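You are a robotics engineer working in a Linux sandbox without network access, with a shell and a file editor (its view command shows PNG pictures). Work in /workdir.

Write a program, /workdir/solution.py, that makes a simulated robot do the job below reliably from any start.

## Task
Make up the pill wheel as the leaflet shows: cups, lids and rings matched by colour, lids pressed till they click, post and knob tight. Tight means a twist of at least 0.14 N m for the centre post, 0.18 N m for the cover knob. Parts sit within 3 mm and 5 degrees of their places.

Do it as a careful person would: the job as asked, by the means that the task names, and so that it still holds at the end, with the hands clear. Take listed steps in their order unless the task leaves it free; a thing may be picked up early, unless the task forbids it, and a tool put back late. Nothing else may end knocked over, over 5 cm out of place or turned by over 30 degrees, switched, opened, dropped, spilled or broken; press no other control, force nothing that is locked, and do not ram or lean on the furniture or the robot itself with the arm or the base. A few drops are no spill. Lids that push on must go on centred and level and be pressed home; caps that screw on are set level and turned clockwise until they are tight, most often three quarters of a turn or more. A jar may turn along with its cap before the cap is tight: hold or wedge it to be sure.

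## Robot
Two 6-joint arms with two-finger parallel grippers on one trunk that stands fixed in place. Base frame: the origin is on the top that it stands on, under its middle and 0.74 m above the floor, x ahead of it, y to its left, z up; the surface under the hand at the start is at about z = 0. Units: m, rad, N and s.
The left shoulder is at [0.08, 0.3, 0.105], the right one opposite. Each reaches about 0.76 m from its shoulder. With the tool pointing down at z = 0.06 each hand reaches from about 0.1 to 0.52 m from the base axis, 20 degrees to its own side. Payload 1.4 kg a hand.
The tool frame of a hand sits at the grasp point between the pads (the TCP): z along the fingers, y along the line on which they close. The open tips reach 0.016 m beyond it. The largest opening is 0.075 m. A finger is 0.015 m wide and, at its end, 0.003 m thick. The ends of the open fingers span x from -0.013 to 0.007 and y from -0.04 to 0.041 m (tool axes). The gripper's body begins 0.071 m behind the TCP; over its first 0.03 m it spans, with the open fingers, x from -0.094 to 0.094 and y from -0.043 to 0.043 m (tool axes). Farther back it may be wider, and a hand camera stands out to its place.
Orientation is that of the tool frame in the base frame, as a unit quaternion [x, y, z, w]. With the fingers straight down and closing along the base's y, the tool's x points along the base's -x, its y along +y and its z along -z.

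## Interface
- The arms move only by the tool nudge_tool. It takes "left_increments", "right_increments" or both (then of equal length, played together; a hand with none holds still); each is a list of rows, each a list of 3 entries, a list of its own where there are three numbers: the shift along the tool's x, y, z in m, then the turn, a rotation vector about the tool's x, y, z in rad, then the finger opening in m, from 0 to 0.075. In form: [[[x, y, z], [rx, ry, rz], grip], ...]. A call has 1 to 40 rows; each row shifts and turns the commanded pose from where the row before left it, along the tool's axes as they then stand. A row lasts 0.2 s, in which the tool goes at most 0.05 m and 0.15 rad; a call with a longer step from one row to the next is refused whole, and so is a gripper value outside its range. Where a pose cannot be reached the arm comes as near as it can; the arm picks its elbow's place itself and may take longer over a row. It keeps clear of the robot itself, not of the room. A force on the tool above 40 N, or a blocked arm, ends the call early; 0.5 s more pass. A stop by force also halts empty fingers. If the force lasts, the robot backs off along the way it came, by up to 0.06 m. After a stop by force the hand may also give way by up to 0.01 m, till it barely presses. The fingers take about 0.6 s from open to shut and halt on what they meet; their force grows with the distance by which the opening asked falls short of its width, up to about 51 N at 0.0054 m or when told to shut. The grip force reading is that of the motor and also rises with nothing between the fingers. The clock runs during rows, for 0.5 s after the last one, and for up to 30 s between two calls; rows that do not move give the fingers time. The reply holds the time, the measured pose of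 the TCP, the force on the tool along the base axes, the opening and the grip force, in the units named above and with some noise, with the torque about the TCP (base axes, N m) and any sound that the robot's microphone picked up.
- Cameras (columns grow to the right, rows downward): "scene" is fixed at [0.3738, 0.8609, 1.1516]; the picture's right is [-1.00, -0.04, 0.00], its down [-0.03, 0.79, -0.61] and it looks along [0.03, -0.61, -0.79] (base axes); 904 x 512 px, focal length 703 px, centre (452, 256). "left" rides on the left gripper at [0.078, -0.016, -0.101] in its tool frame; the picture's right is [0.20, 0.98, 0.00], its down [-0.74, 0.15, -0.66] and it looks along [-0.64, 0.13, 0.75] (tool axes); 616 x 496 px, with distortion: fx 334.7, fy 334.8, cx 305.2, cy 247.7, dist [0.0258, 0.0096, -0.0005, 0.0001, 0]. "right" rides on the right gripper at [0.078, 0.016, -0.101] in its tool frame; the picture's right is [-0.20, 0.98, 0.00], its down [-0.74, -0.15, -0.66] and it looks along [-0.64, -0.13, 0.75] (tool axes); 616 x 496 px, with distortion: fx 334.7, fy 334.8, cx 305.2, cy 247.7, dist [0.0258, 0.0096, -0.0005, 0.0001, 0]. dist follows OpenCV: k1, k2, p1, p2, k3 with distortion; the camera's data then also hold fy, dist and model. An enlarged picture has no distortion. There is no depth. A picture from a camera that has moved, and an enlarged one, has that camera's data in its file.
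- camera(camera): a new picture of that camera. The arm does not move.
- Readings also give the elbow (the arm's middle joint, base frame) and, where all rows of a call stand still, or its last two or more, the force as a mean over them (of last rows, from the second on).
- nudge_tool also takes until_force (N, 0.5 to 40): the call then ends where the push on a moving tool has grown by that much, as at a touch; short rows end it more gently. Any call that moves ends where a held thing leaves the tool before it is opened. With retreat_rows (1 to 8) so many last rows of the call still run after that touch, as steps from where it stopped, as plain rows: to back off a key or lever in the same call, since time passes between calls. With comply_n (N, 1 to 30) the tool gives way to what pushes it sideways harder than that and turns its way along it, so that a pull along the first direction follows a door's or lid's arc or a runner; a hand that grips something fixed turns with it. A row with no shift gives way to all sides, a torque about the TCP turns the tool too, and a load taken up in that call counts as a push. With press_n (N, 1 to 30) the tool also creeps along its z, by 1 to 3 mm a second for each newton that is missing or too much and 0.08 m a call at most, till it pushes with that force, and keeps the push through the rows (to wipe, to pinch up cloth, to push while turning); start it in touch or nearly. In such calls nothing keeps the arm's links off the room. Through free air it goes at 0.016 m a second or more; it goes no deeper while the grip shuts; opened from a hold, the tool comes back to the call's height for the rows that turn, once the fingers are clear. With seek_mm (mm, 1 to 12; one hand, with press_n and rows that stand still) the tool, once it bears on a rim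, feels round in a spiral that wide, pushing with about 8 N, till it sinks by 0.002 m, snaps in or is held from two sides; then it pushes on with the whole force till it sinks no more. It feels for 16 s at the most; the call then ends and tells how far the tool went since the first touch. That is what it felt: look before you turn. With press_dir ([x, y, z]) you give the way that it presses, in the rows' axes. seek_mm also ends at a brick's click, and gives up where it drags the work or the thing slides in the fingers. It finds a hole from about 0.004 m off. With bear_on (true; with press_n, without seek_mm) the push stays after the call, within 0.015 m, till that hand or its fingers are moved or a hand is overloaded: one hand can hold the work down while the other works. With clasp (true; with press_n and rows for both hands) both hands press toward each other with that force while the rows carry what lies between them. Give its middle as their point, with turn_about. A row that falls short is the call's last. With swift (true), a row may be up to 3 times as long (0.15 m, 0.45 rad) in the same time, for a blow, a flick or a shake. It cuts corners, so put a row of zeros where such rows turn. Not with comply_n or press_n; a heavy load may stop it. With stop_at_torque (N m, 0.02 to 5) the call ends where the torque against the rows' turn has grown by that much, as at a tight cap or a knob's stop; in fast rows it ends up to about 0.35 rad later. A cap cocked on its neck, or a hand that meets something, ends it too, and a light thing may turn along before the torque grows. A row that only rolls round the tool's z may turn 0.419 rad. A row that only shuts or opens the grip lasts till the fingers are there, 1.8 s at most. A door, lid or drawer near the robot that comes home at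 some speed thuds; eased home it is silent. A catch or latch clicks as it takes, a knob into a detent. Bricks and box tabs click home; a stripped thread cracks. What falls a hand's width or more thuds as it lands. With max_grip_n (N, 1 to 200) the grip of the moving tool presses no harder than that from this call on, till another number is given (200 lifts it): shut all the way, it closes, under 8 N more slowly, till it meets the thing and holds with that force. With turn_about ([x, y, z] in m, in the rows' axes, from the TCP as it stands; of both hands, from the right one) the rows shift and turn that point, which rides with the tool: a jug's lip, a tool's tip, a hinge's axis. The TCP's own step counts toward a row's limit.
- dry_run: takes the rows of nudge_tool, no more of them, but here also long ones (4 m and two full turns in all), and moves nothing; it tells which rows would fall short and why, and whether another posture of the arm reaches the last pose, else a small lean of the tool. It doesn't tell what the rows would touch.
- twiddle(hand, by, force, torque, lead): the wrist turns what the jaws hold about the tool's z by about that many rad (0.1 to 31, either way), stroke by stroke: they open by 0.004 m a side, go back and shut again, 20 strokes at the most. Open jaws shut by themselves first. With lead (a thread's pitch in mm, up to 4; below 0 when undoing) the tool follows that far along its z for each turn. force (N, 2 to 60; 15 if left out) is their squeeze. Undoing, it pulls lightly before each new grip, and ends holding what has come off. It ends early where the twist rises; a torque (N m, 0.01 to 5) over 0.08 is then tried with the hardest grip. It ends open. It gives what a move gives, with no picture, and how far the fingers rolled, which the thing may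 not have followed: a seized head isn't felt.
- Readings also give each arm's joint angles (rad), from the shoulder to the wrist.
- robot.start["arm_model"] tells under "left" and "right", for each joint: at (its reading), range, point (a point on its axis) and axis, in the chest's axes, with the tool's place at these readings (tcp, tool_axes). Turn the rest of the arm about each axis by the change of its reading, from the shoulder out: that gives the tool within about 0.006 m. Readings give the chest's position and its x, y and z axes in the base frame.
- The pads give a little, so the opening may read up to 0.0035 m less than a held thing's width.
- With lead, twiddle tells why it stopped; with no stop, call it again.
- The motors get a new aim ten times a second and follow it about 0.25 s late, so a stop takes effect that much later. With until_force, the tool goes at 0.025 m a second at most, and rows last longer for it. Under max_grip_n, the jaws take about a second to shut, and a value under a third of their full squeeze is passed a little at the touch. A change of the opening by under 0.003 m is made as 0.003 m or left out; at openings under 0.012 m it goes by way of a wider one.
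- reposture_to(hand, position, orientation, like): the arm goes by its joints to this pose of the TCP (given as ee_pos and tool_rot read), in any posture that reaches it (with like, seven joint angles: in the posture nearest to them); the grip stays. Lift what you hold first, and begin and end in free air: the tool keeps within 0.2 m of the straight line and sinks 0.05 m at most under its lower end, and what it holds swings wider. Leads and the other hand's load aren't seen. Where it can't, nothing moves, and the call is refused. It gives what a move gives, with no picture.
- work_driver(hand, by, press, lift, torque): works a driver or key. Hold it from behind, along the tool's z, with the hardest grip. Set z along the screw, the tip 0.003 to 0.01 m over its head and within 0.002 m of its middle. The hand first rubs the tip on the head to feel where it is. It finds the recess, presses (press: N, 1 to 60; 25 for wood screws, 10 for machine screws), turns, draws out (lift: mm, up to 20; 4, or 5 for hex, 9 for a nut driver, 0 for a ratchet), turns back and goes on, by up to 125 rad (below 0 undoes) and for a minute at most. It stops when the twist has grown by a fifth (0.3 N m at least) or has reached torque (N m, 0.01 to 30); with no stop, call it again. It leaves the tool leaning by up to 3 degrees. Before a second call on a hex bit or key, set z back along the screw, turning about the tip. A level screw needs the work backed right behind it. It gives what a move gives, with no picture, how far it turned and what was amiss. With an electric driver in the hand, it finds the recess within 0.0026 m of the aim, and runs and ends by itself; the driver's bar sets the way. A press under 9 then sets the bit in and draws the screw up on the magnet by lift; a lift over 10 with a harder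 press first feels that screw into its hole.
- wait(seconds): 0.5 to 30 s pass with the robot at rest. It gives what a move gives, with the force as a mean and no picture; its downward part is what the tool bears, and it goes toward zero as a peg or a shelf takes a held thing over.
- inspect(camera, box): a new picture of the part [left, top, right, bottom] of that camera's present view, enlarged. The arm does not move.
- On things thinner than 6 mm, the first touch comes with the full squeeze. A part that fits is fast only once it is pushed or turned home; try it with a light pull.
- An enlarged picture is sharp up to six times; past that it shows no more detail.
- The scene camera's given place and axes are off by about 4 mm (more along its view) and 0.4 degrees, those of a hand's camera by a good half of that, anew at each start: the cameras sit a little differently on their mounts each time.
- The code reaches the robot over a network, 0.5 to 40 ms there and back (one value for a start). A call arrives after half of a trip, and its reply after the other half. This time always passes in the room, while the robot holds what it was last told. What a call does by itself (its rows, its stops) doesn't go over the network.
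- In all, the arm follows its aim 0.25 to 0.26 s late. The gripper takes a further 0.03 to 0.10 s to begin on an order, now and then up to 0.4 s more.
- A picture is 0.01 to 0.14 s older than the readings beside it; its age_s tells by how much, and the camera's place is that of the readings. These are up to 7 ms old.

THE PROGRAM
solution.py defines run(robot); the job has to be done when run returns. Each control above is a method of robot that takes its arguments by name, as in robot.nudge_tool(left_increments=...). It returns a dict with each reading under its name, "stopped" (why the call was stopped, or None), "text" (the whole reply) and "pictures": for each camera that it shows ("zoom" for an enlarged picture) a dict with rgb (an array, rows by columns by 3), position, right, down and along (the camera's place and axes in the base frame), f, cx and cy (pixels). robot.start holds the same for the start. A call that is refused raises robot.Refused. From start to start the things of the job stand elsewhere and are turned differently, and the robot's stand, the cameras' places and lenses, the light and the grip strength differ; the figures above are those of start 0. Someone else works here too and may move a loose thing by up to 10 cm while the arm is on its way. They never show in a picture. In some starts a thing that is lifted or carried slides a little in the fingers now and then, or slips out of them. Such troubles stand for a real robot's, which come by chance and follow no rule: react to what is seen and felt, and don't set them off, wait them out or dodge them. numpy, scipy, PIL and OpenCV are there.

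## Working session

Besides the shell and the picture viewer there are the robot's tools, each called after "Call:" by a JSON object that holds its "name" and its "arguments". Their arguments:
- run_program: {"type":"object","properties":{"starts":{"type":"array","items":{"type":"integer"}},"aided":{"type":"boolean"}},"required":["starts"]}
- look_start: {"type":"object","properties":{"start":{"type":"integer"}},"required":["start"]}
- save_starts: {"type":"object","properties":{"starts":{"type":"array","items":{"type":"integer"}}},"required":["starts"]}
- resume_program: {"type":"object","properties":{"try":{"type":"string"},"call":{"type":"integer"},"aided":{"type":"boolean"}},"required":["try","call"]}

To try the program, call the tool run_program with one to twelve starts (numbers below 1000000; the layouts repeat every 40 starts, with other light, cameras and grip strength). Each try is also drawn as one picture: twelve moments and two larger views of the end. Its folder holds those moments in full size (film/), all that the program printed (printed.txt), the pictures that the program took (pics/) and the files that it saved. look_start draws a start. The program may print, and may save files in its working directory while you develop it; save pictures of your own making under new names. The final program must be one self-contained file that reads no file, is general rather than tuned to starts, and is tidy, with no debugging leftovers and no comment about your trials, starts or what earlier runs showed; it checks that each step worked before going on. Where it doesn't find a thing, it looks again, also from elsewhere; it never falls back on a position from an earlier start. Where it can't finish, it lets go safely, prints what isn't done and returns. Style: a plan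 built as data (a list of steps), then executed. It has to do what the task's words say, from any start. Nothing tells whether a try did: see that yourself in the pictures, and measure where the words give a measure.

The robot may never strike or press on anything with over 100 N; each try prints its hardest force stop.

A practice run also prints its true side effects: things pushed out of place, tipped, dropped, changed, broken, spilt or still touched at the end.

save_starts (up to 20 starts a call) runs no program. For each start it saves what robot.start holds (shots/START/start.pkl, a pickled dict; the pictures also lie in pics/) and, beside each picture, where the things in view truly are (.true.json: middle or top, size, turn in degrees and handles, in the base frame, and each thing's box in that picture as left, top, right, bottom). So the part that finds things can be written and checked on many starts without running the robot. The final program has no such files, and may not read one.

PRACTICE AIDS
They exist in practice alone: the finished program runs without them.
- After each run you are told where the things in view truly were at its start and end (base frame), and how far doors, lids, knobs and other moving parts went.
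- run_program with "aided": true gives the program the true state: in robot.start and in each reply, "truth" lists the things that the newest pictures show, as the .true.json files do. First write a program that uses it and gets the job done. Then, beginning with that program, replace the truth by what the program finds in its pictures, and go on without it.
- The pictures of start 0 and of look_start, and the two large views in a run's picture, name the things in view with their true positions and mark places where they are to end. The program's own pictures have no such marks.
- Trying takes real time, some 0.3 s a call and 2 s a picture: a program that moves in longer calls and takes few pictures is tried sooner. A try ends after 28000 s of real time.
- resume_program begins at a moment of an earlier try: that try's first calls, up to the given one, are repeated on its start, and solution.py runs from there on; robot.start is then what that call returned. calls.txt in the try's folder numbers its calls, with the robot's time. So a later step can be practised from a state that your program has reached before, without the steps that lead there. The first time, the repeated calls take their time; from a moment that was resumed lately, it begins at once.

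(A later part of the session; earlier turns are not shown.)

Call:
{"name": "run_program", "arguments": {"starts": [2011,2013,2015,2017,2018,2020,2021,2024,2025,2027,2028,2029], "aided": true}}

```text
start 2011: the program ran to its end; ended at 1529 s after 1219 calls; force stops 0; side effects: none; picture: runs/039_start2011/film.png
truly, at the start (base frame, m): pill wheel base middle [0.292, 0.151, 0.013], turned 43.0 degrees; red pill cup middle [0.535, 0.094, 0.014], turned -97.0 degrees; orange pill cup middle [0.385, 0.266, 0.014], turned -79.0 degrees; yellow pill cup middle [0.642, 0.335, 0.014], turned -94.0 degrees; green pill cup middle [0.562, 0.401, 0.014], turned -44.0 degrees; blue pill cup middle [0.458, 0.059, 0.014], turned -21.0 degrees; purple pill cup middle [0.599, 0.229, 0.014], turned -8.0 degrees; pink pill cup middle [0.517, 0.291, 0.014], turned -37.0 degrees; clear cover middle [0.728, 0.076, 0.029], turned -124.0 degrees; red cup lid middle [0.191, -0.049, 0.006], turned 31.0 degrees; orange cup lid middle [0.183, -0.145, 0.006], turned -110.0 degrees; yellow cup lid middle [0.182, 0.028, 0.006], turned 26.0 degrees; green cup lid middle [0.171, -0.23, 0.006], turned 140.0 degrees; blue cup lid middle [-0.004, -0.156, 0.006], turned -38.0 degrees; purple cup lid middle [0.091, 0.047, 0.006], turned 93.0 degrees; pink cup lid middle [0.242, -0.097, 0.006], turned 95.0 degrees
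truly, at the end (base frame, m): pill wheel base middle [0.296, 0.152, 0.013], turned 40.0 degrees; red pill cup middle [0.333, 0.109, 0.028], turned -117.0 degrees; orange pill cup middle [0.284, 0.096, 0.028], turned -119.0 degrees; yellow pill cup middle [0.244, 0.126, 0.028], turned -144.0 degrees; green pill cup middle [0.243, 0.176, 0.028], turned 15.0 degrees; blue pill cup middle [0.282, 0.209, 0.028], turned 51.0 degrees; purple pill cup middle [0.331, 0.199, 0.028], turned -37.0 degrees; pink pill cup middle [0.353, 0.154, 0.028], turned -25.0 degrees; clear cover middle [0.295, 0.153, 0.045], turned -105.0 degrees; red cup lid middle [0.333, 0.109, 0.042], turned 62.0 degrees; orange cup lid middle [0.284, 0.096, 0.042], turned -50.0 degrees; yellow cup lid middle [0.244, 0.126, 0.042], turned 46.0 degrees; green cup lid middle [0.243, 0.176, 0.042], turned -71.0 degrees; blue cup lid middle [0.282, 0.209, 0.042], turned -68.0 degrees; purple cup lid middle [0.331, 0.199, 0.042], turned 104.0 degrees; pink cup lid middle [0.353, 0.154, 0.042], turned 137.0 degrees
set the post on: the post has slid in the fingers
set the blue lid on: the hand does not get down to the blue lid
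The pill wheel is made up.
cpu 132 calls 1219 time 1528.8

start 2013: the program ran to its end; ended at 1349 s after 1145 calls; force stops 0; side effects: none; picture: runs/039_start2013/film.png
truly, at the start (base frame, m): pill wheel base middle [0.351, 0.221, 0.013], turned 45.0 degrees; red pill cup middle [0.482, 0.122, 0.014], turned -146.0 degrees; orange pill cup middle [0.549, 0.227, 0.014], turned -77.0 degrees; yellow pill cup middle [0.612, 0.344, 0.014], turned 177.0 degrees; green pill cup middle [0.632, 0.487, 0.014], turned 72.0 degrees; blue pill cup middle [0.421, 0.355, 0.014], turned -176.0 degrees; purple pill cup middle [0.513, 0.326, 0.014], turned -40.0 degrees; pink pill cup middle [0.502, 0.509, 0.014], turned -36.0 degrees; clear cover middle [0.754, 0.163, 0.029], turned -117.0 degrees; red cup lid middle [0.137, -0.054, 0.006], turned 115.0 degrees; orange cup lid middle [0.239, -0.025, 0.006], turned -168.0 degrees; yellow cup lid middle [0.261, 0.062, 0.006], turned 19.0 degrees; green cup lid middle [0.183, -0.117, 0.006], turned -104.0 degrees; blue cup lid middle [0.187, -0.242, 0.006], turned -13.0 degrees; purple cup lid middle [0.127, 0.141, 0.006], turned 64.0 degrees; pink cup lid middle [0.381, -0.016, 0.006], turned -148.0 degrees
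truly, at the end (base frame, m): pill wheel base middle [0.35, 0.217, 0.013], turned 44.0 degrees; red pill cup middle [0.391, 0.176, 0.028], turned -104.0 degrees; orange pill cup middle [0.343, 0.159, 0.028], turned -6.0 degrees; yellow pill cup middle [0.301, 0.187, 0.028], turned 138.0 degrees; green pill cup middle [0.296, 0.237, 0.028], turned -27.0 degrees; blue pill cup middle [0.332, 0.272, 0.028], turned 177.0 degrees; purple pill cup middle [0.382, 0.266, 0.028], turned -48.0 degrees; pink pill cup middle [0.408, 0.223, 0.028], turned 6.0 degrees; clear cover middle [0.35, 0.216, 0.045], turned -115.0 degrees; red cup lid middle [0.391, 0.176, 0.042], turned 168.0 degrees; orange cup lid middle [0.343, 0.159, 0.042], turned -134.0 degrees; yellow cup lid middle [0.301, 0.187, 0.042], turned 42.0 degrees; green cup lid middle [0.296, 0.237, 0.042], turned -62.0 degrees; blue cup lid middle [0.332, 0.272, 0.042], turned 120.0 degrees; purple cup lid middle [0.382, 0.266, 0.042], turned 48.0 degrees; pink cup lid middle [0.408, 0.223, 0.042], turned -115.0 degrees
The pill wheel is made up.
cpu 113 calls 1145 time 1349.1

start 2015: the program ran to its end; ended at 1548 s after 1295 calls; force stops 0; side effects: none; picture: runs/039_start2015/film.png
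truly, at the start (base frame, m): pill wheel base middle [0.438, 0.114, 0.013], turned -134.0 degrees; red pill cup middle [0.567, 0.234, 0.014], turned 163.0 degrees; orange pill cup middle [0.61, 0.343, 0.014], turned -35.0 degrees; yellow pill cup middle [0.707, 0.373, 0.014], turned -60.0 degrees; green pill cup middle [0.49, 0.486, 0.014], turned 99.0 degrees; blue pill cup middle [0.367, 0.316, 0.014], turned 127.0 degrees; purple pill cup middle [0.642, 0.279, 0.014], turned 7.0 degrees; pink pill cup middle [0.491, 0.313, 0.014], turned -100.0 degrees; clear cover middle [0.784, 0.178, 0.029], turned -1.0 degrees; red cup lid middle [0.133, 0.001, 0.006], turned -124.0 degrees; orange cup lid middle [0.239, -0.141, 0.006], turned -82.0 degrees; yellow cup lid middle [0.287, 0.008, 0.006], turned -138.0 degrees; green cup lid middle [0.177, -0.055, 0.006], turned 134.0 degrees; blue cup lid middle [0.126, -0.172, 0.006], turned 80.0 degrees; purple cup lid middle [0.144, 0.132, 0.006], turned 65.0 degrees; pink cup lid middle [0.339, -0.02, 0.006], turned -138.0 degrees
truly, at the end (base frame, m): pill wheel base middle [0.43, 0.1, 0.013], turned -159.0 degrees; red pill cup middle [0.409, 0.153, 0.028], turned 164.0 degrees; orange pill cup middle [0.459, 0.149, 0.028], turned -55.0 degrees; yellow pill cup middle [0.487, 0.107, 0.028], turned -179.0 degrees; green pill cup middle [0.473, 0.06, 0.028], turned 59.0 degrees; blue pill cup middle [0.426, 0.042, 0.028], turned -2.0 degrees; purple pill cup middle [0.382, 0.067, 0.028], turned -30.0 degrees; pink pill cup middle [0.375, 0.116, 0.028], turned -159.0 degrees; clear cover middle [0.43, 0.098, 0.045], turned 113.0 degrees; red cup lid middle [0.409, 0.153, 0.042], turned -132.0 degrees; orange cup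 lid middle [0.459, 0.149, 0.042], turned -79.0 degrees; yellow cup lid middle [0.487, 0.107, 0.042], turned -2.0 degrees; green cup lid middle [0.473, 0.06, 0.042], turned 60.0 degrees; blue cup lid middle [0.426, 0.042, 0.042], turned 145.0 degrees; purple cup lid middle [0.382, 0.067, 0.042], turned 27.0 degrees; pink cup lid middle [0.375, 0.116, 0.042], turned -128.0 degrees
[ 254  248.8s]    MOVED centre post [0.283, -0.068, 0.013] [0.22, -0.036, 0.013] -10.0 -59.0 90
set the post on: the post is not where it was
put the cover on: the cover is not where it was
The pill wheel is made up.
cpu 145 calls 1295 time 1548.1

start 2017: the program ran to its end; ended at 1437 s after 1167 calls; force stops 0; side effects: none; picture: runs/039_start2017/film.png
truly, at the start (base frame, m): pill wheel base middle [0.299, 0.16, 0.013], turned -131.0 degrees; red pill cup middle [0.524, 0.077, 0.014], turned 113.0 degrees; orange pill cup middle [0.523, 0.299, 0.014], turned 157.0 degrees; yellow pill cup middle [0.645, 0.344, 0.014], turned 37.0 degrees; green pill cup middle [0.735, 0.333, 0.014], turned 137.0 degrees; blue pill cup middle [0.394, 0.273, 0.014], turned 152.0 degrees; purple pill cup middle [0.611, 0.23, 0.014], turned 69.0 degrees; pink pill cup middle [0.575, 0.171, 0.014], turned -81.0 degrees; clear cover middle [0.74, 0.109, 0.029], turned -7.0 degrees; red cup lid middle [0.173, -0.019, 0.006], turned 129.0 degrees; orange cup lid middle [0.304, -0.07, 0.006], turned -160.0 degrees; yellow cup lid middle [0.209, 0.028, 0.006], turned -45.0 degrees; green cup lid middle [0.24, -0.139, 0.006], turned -34.0 degrees; blue cup lid middle [0.06, 0.066, 0.006], turned 33.0 degrees; purple cup lid middle [0.1, -0.002, 0.006], turned 56.0 degrees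; pink cup lid middle [0.259, -0.026, 0.006], turned 62.0 degrees
truly, at the end (base frame, m): pill wheel base middle [0.3, 0.16, 0.013], turned -134.0 degrees; red pill cup middle [0.259, 0.2, 0.028], turned 152.0 degrees; orange pill cup middle [0.306, 0.217, 0.028], turned 78.0 degrees; yellow pill cup middle [0.349, 0.191, 0.028], turned 18.0 degrees; green pill cup middle [0.355, 0.141, 0.028], turned 107.0 degrees; blue pill cup middle [0.32, 0.105, 0.028], turned 122.0 degrees; purple pill cup middle [0.27, 0.11, 0.028], turned 39.0 degrees; pink pill cup middle [0.243, 0.152, 0.028], turned 59.0 degrees; clear cover middle [0.3, 0.159, 0.045], turned -51.0 degrees; red cup lid middle [0.259, 0.2, 0.042], turned 169.0 degrees; orange cup lid middle [0.306, 0.217, 0.042], turned -121.0 degrees; yellow cup lid middle [0.349, 0.191, 0.042], turned 35.0 degrees; green cup lid middle [0.355, 0.141, 0.042], turned -65.0 degrees; blue cup lid middle [0.32, 0.105, 0.042], turned 64.0 degrees; purple cup lid middle [0.27, 0.11, 0.042], turned 77.0 degrees; pink cup lid middle [0.243, 0.152, 0.042], turned 72.0 degrees
The pill wheel is made up.
cpu 149 calls 1167 time 1437.2

start 2018: the program ran to its end; ended at 1511 s after 1314 calls; force stops 0; side effects: none; picture: runs/039_start2018/film.png
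truly, at the start (base frame, m): pill wheel base middle [0.295, 0.143, 0.013], turned -178.0 degrees; red pill cup middle [0.421, 0.314, 0.014], turned 12.0 degrees; orange pill cup middle [0.265, 0.431, 0.014], turned 85.0 degrees; yellow pill cup middle [0.462, 0.51, 0.014], turned 29.0 degrees; green pill cup middle [0.156, 0.5, 0.014], turned -129.0 degrees; blue pill cup middle [0.213, 0.294, 0.014], turned 144.0 degrees; purple pill cup middle [0.307, 0.335, 0.014], turned -66.0 degrees; pink pill cup middle [0.334, 0.457, 0.014], turned 29.0 degrees; clear cover middle [0.616, 0.334, 0.029], turned 85.0 degrees; red cup lid middle [0.268, -0.146, 0.006], turned 1.0 degrees; orange cup lid middle [0.371, -0.168, 0.006], turned -116.0 degrees; yellow cup lid middle [0.242, 0.001, 0.006], turned 162.0 degrees; green cup lid middle [0.484, -0.249, 0.006], turned 117.0 degrees; blue cup lid middle [0.174, -0.251, 0.006], turned 42.0 degrees; purple cup lid middle [0.313, -0.039, 0.006], turned 75.0 degrees; centre post middle [0.455, 0.084, 0.013], turned 66.0 degrees
truly, at the end (base frame, m): pill wheel base middle [0.295, 0.142, 0.013], turned -176.0 degrees; red pill cup middle [0.291, 0.2, 0.028], turned -15.0 degrees; orange pill cup middle [0.338, 0.181, 0.028], turned 27.0 degrees; yellow pill cup middle [0.352, 0.133, 0.028], turned -7.0 degrees; green pill cup middle [0.324, 0.092, 0.028], turned 113.0 degrees; purple pill cup middle [0.24, 0.126, 0.028], turned -125.0 degrees; pink pill cup middle [0.248, 0.175, 0.028], turned -29.0 degrees; clear cover middle [0.295, 0.142, 0.045], turned 48.0 degrees; red cup lid middle [0.291, 0.2, 0.042], turned -37.0 degrees; orange cup lid middle [0.338, 0.181, 0.042], turned -63.0 degrees; yellow cup lid middle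 [0.352, 0.133, 0.042], turned -167.0 degrees; green cup lid middle [0.324, 0.092, 0.042], turned 170.0 degrees; blue cup lid middle [0.274, 0.089, 0.042], turned 54.0 degrees; purple cup lid middle [0.24, 0.126, 0.042], turned 76.0 degrees; pink cup lid middle [0.248, 0.175, 0.042], turned -58.0 degrees; centre post middle [0.295, 0.142, 0.048], turned 95.0 degrees
set the blue lid on: the hand does not get down to the blue lid
set the green lid on: the green lid does not go into its place
The pill wheel is made up.
cpu 109 calls 1314 time 1510.9

start 2020: the program ran to its end; ended at 1513 s after 1124 calls; force stops 0; side effects: none; picture: runs/039_start2020/film.png
truly, at the start (base frame, m): pill wheel base middle [0.293, 0.149, 0.013], turned 129.0 degrees; red pill cup middle [0.524, 0.158, 0.014], turned 167.0 degrees; orange pill cup middle [0.451, 0.377, 0.014], turned -17.0 degrees; yellow pill cup middle [0.548, 0.352, 0.014], turned -57.0 degrees; green pill cup middle [0.637, 0.369, 0.014], turned -73.0 degrees; blue pill cup middle [0.403, 0.276, 0.014], turned -2.0 degrees; purple pill cup middle [0.616, 0.253, 0.014], turned 122.0 degrees; pink pill cup middle [0.526, 0.259, 0.014], turned 150.0 degrees; clear cover middle [0.72, 0.133, 0.029], turned -123.0 degrees; red cup lid middle [0.128, -0.116, 0.006], turned 152.0 degrees; orange cup lid middle [0.194, -0.16, 0.006], turned 76.0 degrees; yellow cup lid middle [0.23, -0.008, 0.006], turned 73.0 degrees; green cup lid middle [0.156, -0.221, 0.006], turned -106.0 degrees; blue cup lid middle [-0.037, -0.132, 0.006], turned -33.0 degrees; purple cup lid middle [0.14, 0.078, 0.006], turned 166.0 degrees; pink cup lid middle [0.388, -0.119, 0.006], turned -157.0 degrees
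truly, at the end (base frame, m): pill wheel base middle [0.291, 0.149, 0.013], turned 131.0 degrees; red pill cup middle [0.335, 0.187, 0.028], turned 100.0 degrees; orange pill cup middle [0.348, 0.139, 0.028], turned -55.0 degrees; yellow pill cup middle [0.318, 0.098, 0.028], turned 156.0 degrees; green pill cup middle [0.268, 0.096, 0.028], turned -112.0 degrees; blue pill cup middle [0.235, 0.134, 0.028], turned -40.0 degrees; purple pill cup middle [0.244, 0.183, 0.028], turned 145.0 degrees; pink pill cup middle [0.289, 0.207, 0.028], turned 140.0 degrees; clear cover middle [0.291, 0.148, 0.045], turned -169.0 degrees; red cup lid middle [0.335, 0.187, 0.042], turned -156.0 degrees; orange cup lid middle [0.348, 0.139, 0.042], turned -162.0 degrees; yellow cup lid middle [0.318, 0.098, 0.042], turned 95.0 degrees; green cup lid middle [0.268, 0.096, 0.042], turned -3.0 degrees; blue cup lid middle [0.235, 0.134, 0.042], turned -60.0 degrees; purple cup lid middle [0.244, 0.183, 0.042], turned -162.0 degrees; pink cup lid middle [0.289, 0.207, 0.042], turned -105.0 degrees
[ 321  447.8s]    MOVED pink pill cup [0.526, 0.259, 0.014] [0.553, 0.215, 0.014] 150.0 148.0 0
put the pink cup in its ring: the pink cup is not where it was
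[ 323  453.4s]    MOVED pink pill cup [0.556, 0.211, 0.014] [0.569, 0.189, 0.014] 147.0 147.0 0
The pill wheel is made up.
cpu 112 calls 1124 time 1513.0

start 2021: the program ran to its end; ended at 1434 s after 1139 calls; force stops 0; side effects: none; picture: runs/039_start2021/film.png
truly, at the start (base frame, m): pill wheel base middle [0.377, 0.143, 0.013], turned 137.0 degrees; red pill cup middle [0.599, 0.242, 0.014], turned -152.0 degrees; orange pill cup middle [0.478, 0.375, 0.014], turned 126.0 degrees; yellow pill cup middle [0.695, 0.334, 0.014], turned -175.0 degrees; green pill cup middle [0.617, 0.517, 0.014], turned -3.0 degrees; blue pill cup middle [0.546, 0.194, 0.014], turned 155.0 degrees; purple pill cup middle [0.557, 0.342, 0.014], turned -56.0 degrees; pink pill cup middle [0.517, 0.505, 0.014], turned 104.0 degrees; clear cover middle [0.707, 0.127, 0.029], turned 63.0 degrees; red cup lid middle [0.17, 0.14, 0.006], turned 160.0 degrees; orange cup lid middle [0.285, -0.18, 0.006], turned 114.0 degrees; yellow cup lid middle [0.196, 0.219, 0.006], turned 114.0 degrees; green cup lid middle [0.254, -0.261, 0.006], turned -140.0 degrees; blue cup lid middle [0.093, 0.055, 0.006], turned 129.0 degrees; purple cup lid middle [0.191, 0.027, 0.006], turned -159.0 degrees; centre post middle [0.448, -0.048, 0.013], turned 176.0 degrees
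truly, at the end (base frame, m): pill wheel base middle [0.392, 0.15, 0.013], turned 123.0 degrees; red pill cup middle [0.441, 0.181, 0.028], turned 163.0 degrees; orange pill cup middle [0.446, 0.131, 0.028], turned 85.0 degrees; yellow pill cup middle [0.412, 0.095, 0.028], turned 93.0 degrees; blue pill cup middle [0.334, 0.143, 0.028], turned -131.0 degrees; purple pill cup middle [0.35, 0.19, 0.028], turned -2.0 degrees; pink pill cup middle [0.397, 0.208, 0.028], turned 172.0 degrees; clear cover middle [0.391, 0.15, 0.045], turned -83.0 degrees; red cup lid middle [0.441, 0.181, 0.042], turned -176.0 degrees; orange cup lid middle [0.446, 0.131, 0.042], turned 169.0 degrees; yellow cup lid middle [0.412, 0.095, 0.042], turned 78.0 degrees; green cup lid middle [0.361, 0.101, 0.042], turned -67.0 degrees; blue cup lid middle [0.334, 0.143, 0.042], turned 113.0 degrees; purple cup lid middle [0.35, 0.19, 0.042], turned -124.0 degrees; pink cup lid middle [0.397, 0.208, 0.042], turned -72.0 degrees; centre post middle [0.392, 0.15, 0.048], turned -96.0 degrees
set the post on: the post has slid in the fingers
put the yellow cup in its ring: the hand does not get down to the yellow cup
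The pill wheel is made up.
cpu 102 calls 1139 time 1434.4

start 2024: the program ran to its end; ended at 1404 s after 1108 calls; force stops 0; side effects: none; picture: runs/039_start2024/film.png
truly, at the start (base frame, m): pill wheel base middle [0.303, 0.151, 0.013], turned -72.0 degrees; red pill cup middle [0.533, 0.024, 0.014], turned -32.0 degrees; orange pill cup middle [0.506, 0.261, 0.014], turned 16.0 degrees; yellow pill cup middle [0.679, 0.238, 0.014], turned -68.0 degrees; green pill cup middle [0.568, 0.423, 0.014], turned -68.0 degrees; blue pill cup middle [0.418, 0.303, 0.014], turned 145.0 degrees; purple pill cup middle [0.571, 0.089, 0.014], turned 120.0 degrees; pink pill cup middle [0.554, 0.335, 0.014], turned -47.0 degrees; clear cover middle [0.749, 0.048, 0.029], turned -70.0 degrees; red cup lid middle [0.196, -0.235, 0.006], turned -147.0 degrees; orange cup lid middle [0.136, -0.113, 0.006], turned -112.0 degrees; yellow cup lid middle [0.166, 0.012, 0.006], turned 27.0 degrees; green cup lid middle [0.24, -0.29, 0.006], turned -2.0 degrees; blue cup lid middle [-0.022, -0.148, 0.006], turned 25.0 degrees; purple cup lid middle [0.21, -0.032, 0.006], turned -25.0 degrees; pink cup lid middle [0.261, -0.076, 0.006], turned -108.0 degrees
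truly, at the end (base frame, m): pill wheel base middle [0.304, 0.149, 0.013], turned -73.0 degrees; red pill cup middle [0.248, 0.132, 0.028], turned -90.0 degrees; orange pill cup middle [0.256, 0.181, 0.028], turned -32.0 degrees; yellow pill cup middle [0.3, 0.206, 0.028], turned -76.0 degrees; green pill cup middle [0.347, 0.188, 0.028], turned -85.0 degrees; blue pill cup middle [0.361, 0.139, 0.028], turned 117.0 degrees; purple pill cup middle [0.333, 0.098, 0.028], turned 102.0 degrees; clear cover middle [0.304, 0.148, 0.045], turned -116.0 degrees; red cup lid middle [0.248, 0.132, 0.042], turned -55.0 degrees; orange cup lid middle [0.256, 0.181, 0.042], turned -82.0 degrees; yellow cup lid middle [0.3, 0.206, 0.042], turned 79.0 degrees; green cup lid middle [0.347, 0.188, 0.042], turned 62.0 degrees; blue cup lid middle [0.361, 0.139, 0.042], turned -12.0 degrees; purple cup lid middle [0.333, 0.098, 0.042], turned 57.0 degrees; pink cup lid middle [0.283, 0.095, 0.042], turned -87.0 degrees; centre post middle [0.304, 0.149, 0.048], turned -155.0 degrees
The pill wheel is made up.
cpu 111 calls 1108 time 1403.6

start 2025: the program ran to its end; ended at 1473 s after 1196 calls; force stops 0; side effects: none; picture: runs/039_start2025/film.png
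truly, at the start (base frame, m): pill wheel base middle [0.418, 0.124, 0.013], turned -138.0 degrees; red pill cup middle [0.599, 0.182, 0.014], turned -160.0 degrees; orange pill cup middle [0.454, 0.402, 0.014], turned 137.0 degrees; yellow pill cup middle [0.769, 0.323, 0.014], turned 30.0 degrees; green pill cup middle [0.762, 0.445, 0.014], turned -127.0 degrees; blue pill cup middle [0.524, 0.272, 0.014], turned -55.0 degrees; purple pill cup middle [0.65, 0.297, 0.014], turned -71.0 degrees; pink pill cup middle [0.52, 0.471, 0.014], turned -135.0 degrees; clear cover middle [0.75, 0.02, 0.029], turned -40.0 degrees; red cup lid middle [0.213, 0.15, 0.006], turned -152.0 degrees; orange cup lid middle [0.153, -0.034, 0.006], turned -40.0 degrees; yellow cup lid middle [0.281, -0.042, 0.006], turned 152.0 degrees; green cup lid middle [0.192, -0.115, 0.006], turned 135.0 degrees; blue cup lid middle [0.102, -0.143, 0.006], turned 130.0 degrees; purple cup lid middle [0.254, 0.047, 0.006], turned 121.0 degrees; pink cup lid middle [0.316, 0.028, 0.006], turned -144.0 degrees
truly, at the end (base frame, m): pill wheel base middle [0.429, 0.131, 0.013], turned -147.0 degrees; red pill cup middle [0.398, 0.179, 0.028], turned -129.0 degrees; orange pill cup middle [0.447, 0.186, 0.028], turned 104.0 degrees; yellow pill cup middle [0.484, 0.151, 0.028], turned -12.0 degrees; green pill cup middle [0.479, 0.101, 0.028], turned -76.0 degrees; blue pill cup middle [0.437, 0.073, 0.028], turned -37.0 degrees; purple pill cup middle [0.389, 0.089, 0.028], turned -114.0 degrees; pink pill cup middle [0.371, 0.136, 0.028], turned -87.0 degrees; clear cover middle [0.428, 0.13, 0.045], turned -9.0 degrees; red cup lid middle [0.398, 0.179, 0.042], turned -142.0 degrees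; orange cup lid middle [0.447, 0.186, 0.042], turned 18.0 degrees; yellow cup lid middle [0.484, 0.151, 0.042], turned 141.0 degrees; green cup lid middle [0.479, 0.101, 0.042], turned 93.0 degrees; blue cup lid middle [0.437, 0.073, 0.042], turned 49.0 degrees; purple cup lid middle [0.389, 0.089, 0.042], turned 139.0 degrees; pink cup lid middle [0.371, 0.136, 0.042], turned -116.0 degrees
set the post on: the post is not where it was
set the post on: the post is not where it was
[ 182  233.4s]    MOVED centre post [0.371, -0.058, 0.013] [0.366, -0.041, 0.034] -67.0 -72.0 0
The pill wheel is made up.
cpu 123 calls 1196 time 1473.4

start 2027: the program ran to its end; ended at 1708 s after 1414 calls; force stops 0; side effects: none; picture: runs/039_start2027/film.png
truly, at the start (base frame, m): pill wheel base middle [0.333, 0.143, 0.013], turned -91.0 degrees; red pill cup middle [0.387, 0.321, 0.014], turned -77.0 degrees; orange pill cup middle [0.319, 0.4, 0.014], turned -24.0 degrees; yellow pill cup middle [0.396, 0.498, 0.014], turned 142.0 degrees; green pill cup middle [0.337, 0.57, 0.014], turned -164.0 degrees; blue pill cup middle [0.321, 0.309, 0.014], turned 111.0 degrees; purple pill cup middle [0.429, 0.399, 0.014], turned -13.0 degrees; pink pill cup middle [0.204, 0.429, 0.014], turned 64.0 degrees; clear cover middle [0.568, 0.464, 0.029], turned -79.0 degrees; red cup lid middle [0.343, -0.188, 0.006], turned 57.0 degrees; orange cup lid middle [0.387, -0.087, 0.006], turned -159.0 degrees; yellow cup lid middle [0.188, 0.053, 0.006], turned -78.0 degrees; green cup lid middle [0.439, -0.258, 0.006], turned -81.0 degrees; blue cup lid middle [0.233, -0.202, 0.006], turned 6.0 degrees; purple cup lid middle [0.324, -0.095, 0.006], turned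 -69.0 degrees; pink cup lid middle [0.262, -0.018, 0.006], turned 42.0 degrees
truly, at the end (base frame, m): pill wheel base middle [0.332, 0.145, 0.013], turned -93.0 degrees; red pill cup middle [0.274, 0.147, 0.028], turned -145.0 degrees; orange pill cup middle [0.298, 0.191, 0.028], turned -89.0 degrees; yellow pill cup middle [0.347, 0.2, 0.028], turned 90.0 degrees; green pill cup middle [0.385, 0.167, 0.028], turned 127.0 degrees; blue pill cup middle [0.383, 0.117, 0.028], turned 81.0 degrees; purple pill cup middle [0.342, 0.087, 0.028], turned -77.0 degrees; pink pill cup middle [0.294, 0.101, 0.028], turned -5.0 degrees; clear cover middle [0.331, 0.144, 0.045], turned 164.0 degrees; red cup lid middle [0.274, 0.147, 0.042], turned 37.0 degrees; orange cup lid middle [0.298, 0.191, 0.042], turned 169.0 degrees; yellow cup lid middle [0.347, 0.2, 0.042], turned -27.0 degrees; green cup lid middle [0.385, 0.167, 0.042], turned -31.0 degrees; blue cup lid middle [0.383, 0.117, 0.042], turned 67.0 degrees; purple cup lid middle [0.342, 0.087, 0.042], turned -147.0 degrees; pink cup lid middle [0.294, 0.101, 0.042], turned 64.0 degrees
put the orange cup in its ring: the orange cup does not go into its place
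put the orange cup in its ring: the orange cup does not go into its place
set the orange lid on: the orange lid does not go into its place
set the orange lid on: the orange lid does not go into its place
The pill wheel is made up.
cpu 105 calls 1414 time 1708.3

start 2028: the program ran to its end; ended at 1490 s after 1108 calls; force stops 0; side effects: none; picture: runs/039_start2028/film.png
truly, at the start (base frame, m): pill wheel base middle [0.334, 0.147, 0.013], turned -88.0 degrees; red pill cup middle [0.378, 0.312, 0.014], turned -95.0 degrees; orange pill cup middle [0.298, 0.359, 0.014], turned -29.0 degrees; yellow pill cup middle [0.329, 0.439, 0.014], turned -161.0 degrees; green pill cup middle [0.254, 0.597, 0.014], turned -166.0 degrees; purple pill cup middle [0.433, 0.381, 0.014], turned -87.0 degrees; pink pill cup middle [0.418, 0.468, 0.014], turned 128.0 degrees; clear cover middle [0.571, 0.278, 0.029], turned 166.0 degrees; red cup lid middle [0.361, -0.186, 0.006], turned -77.0 degrees; orange cup lid middle [0.406, -0.116, 0.006], turned 7.0 degrees; yellow cup lid middle [0.282, -0.012, 0.006], turned -110.0 degrees; green cup lid middle [0.404, -0.326, 0.006], turned -55.0 degrees; blue cup lid middle [0.301, -0.28, 0.006], turned -35.0 degrees; purple cup lid middle [0.203, -0.008, 0.006], turned -63.0 degrees; pink cup lid middle [0.299, -0.081, 0.006], turned -71.0 degrees; centre post middle [0.483, -0.053, 0.034], turned 18.0 degrees
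truly, at the end (base frame, m): pill wheel base middle [0.335, 0.147, 0.013], turned -88.0 degrees; red pill cup middle [0.277, 0.144, 0.028], turned -156.0 degrees; orange pill cup middle [0.297, 0.19, 0.028], turned -81.0 degrees; yellow pill cup middle [0.345, 0.204, 0.028], turned 147.0 degrees; green pill cup middle [0.386, 0.175, 0.028], turned 123.0 degrees; blue pill cup middle [0.388, 0.124, 0.028], turned 157.0 degrees; purple pill cup middle [0.35, 0.091, 0.028], turned -139.0 degrees; pink pill cup middle [0.301, 0.1, 0.028], turned 57.0 degrees; clear cover middle [0.335, 0.146, 0.045], turned 176.0 degrees; red cup lid middle [0.277, 0.144, 0.042], turned -48.0 degrees; orange cup lid middle [0.297, 0.19, 0.042], turned 125.0 degrees; yellow cup lid middle [0.345, 0.204, 0.042], turned -91.0 degrees; green cup lid middle [0.386, 0.175, 0.042], turned 64.0 degrees; blue cup lid middle [0.388, 0.124, 0.042], turned 95.0 degrees; purple cup lid middle [0.35, 0.091, 0.042], turned -85.0 degrees; pink cup lid middle [0.301, 0.1, 0.042], turned -32.0 degrees
The pill wheel is made up.
cpu 95 calls 1108 time 1490.4

start 2029: the program ran to its end; ended at 1354 s after 1048 calls; force stops 0; side effects: none; picture: runs/039_start2029/film.png
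truly, at the start (base frame, m): pill wheel base middle [0.31, 0.2, 0.013], turned -90.0 degrees; red pill cup middle [0.353, 0.398, 0.014], turned 75.0 degrees; yellow pill cup middle [0.243, 0.458, 0.014], turned -14.0 degrees; green pill cup middle [0.205, 0.575, 0.014], turned 125.0 degrees; blue pill cup middle [0.253, 0.38, 0.014], turned 89.0 degrees; purple pill cup middle [0.441, 0.436, 0.014], turned -173.0 degrees; pink pill cup middle [0.422, 0.506, 0.014], turned -14.0 degrees; clear cover middle [0.585, 0.49, 0.029], turned 109.0 degrees; red cup lid middle [0.122, -0.053, 0.006], turned 57.0 degrees; orange cup lid middle [0.499, -0.025, 0.006], turned -22.0 degrees; yellow cup lid middle [0.127, 0.128, 0.006], turned 24.0 degrees; green cup lid middle [0.371, -0.172, 0.006], turned 56.0 degrees; blue cup lid middle [0.137, -0.174, 0.006], turned 37.0 degrees; purple cup lid middle [0.233, 0.038, 0.006], turned 146.0 degrees; pink cup lid middle [0.313, 0.059, 0.006], turned -66.0 degrees; centre post middle [0.473, 0.102, 0.013], turned 32.0 degrees
truly, at the end (base frame, m): pill wheel base middle [0.312, 0.199, 0.013], turned -92.0 degrees; red pill cup middle [0.255, 0.2, 0.028], turned 44.0 degrees; orange pill cup middle [0.277, 0.245, 0.028], turned -176.0 degrees; yellow pill cup middle [0.327, 0.254, 0.028], turned -63.0 degrees; green pill cup middle [0.365, 0.222, 0.028], turned 47.0 degrees; blue pill cup middle [0.364, 0.171, 0.028], turned 41.0 degrees; pink pill cup middle [0.275, 0.154, 0.028], turned -84.0 degrees; clear cover middle [0.312, 0.198, 0.045], turned 70.0 degrees; red cup lid middle [0.255, 0.2, 0.042], turned 158.0 degrees; orange cup lid middle [0.277, 0.245, 0.042], turned -132.0 degrees; yellow cup lid middle [0.327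, 0.254, 0.042], turned 43.0 degrees; green cup lid middle [0.365, 0.222, 0.042], turned 137.0 degrees; blue cup lid middle [0.364, 0.171, 0.042], turned 70.0 degrees; purple cup lid middle [0.324, 0.141, 0.042], turned 177.0 degrees; pink cup lid middle [0.275, 0.154, 0.042], turned -55.0 degrees; centre post middle [0.312, 0.199, 0.048], turned -147.0 degrees
[ 863 1002.7s]    MOVED clear cover [0.585, 0.49, 0.029] [0.591, 0.422, 0.029] 109.0 108.0 0
put the cover on: the cover is not where it was
The pill wheel is made up.
cpu 98 calls 1048 time 1354.2
```

```bash
cd /workdir && ls && cp -r src old/src_039 && cat dev/build.sh && dev/build.sh && wc -l solution.py src/*.py && df -h . | tail -1
```

```text
__pycache__
dev
old
pics
runs
shots
solution.py
src
start0
view
#!/bin/bash
# usage: build.sh [extra dev files]
cd /workdir; cat src/*.py "$@" > solution.py; python -m py_compile solution.py
  1754 solution.py
   108 src/a_head.py
   271 src/b_view.py
   213 src/c_arm.py
   274 src/d_table.py
   193 src/e_survey.py
   185 src/f_sight.py
   225 src/g_hands.py
   183 src/h_fit.py
   102 src/i_plan.py
  3508 total
/dev/vda        252G  6.6G   75G   9% /
```

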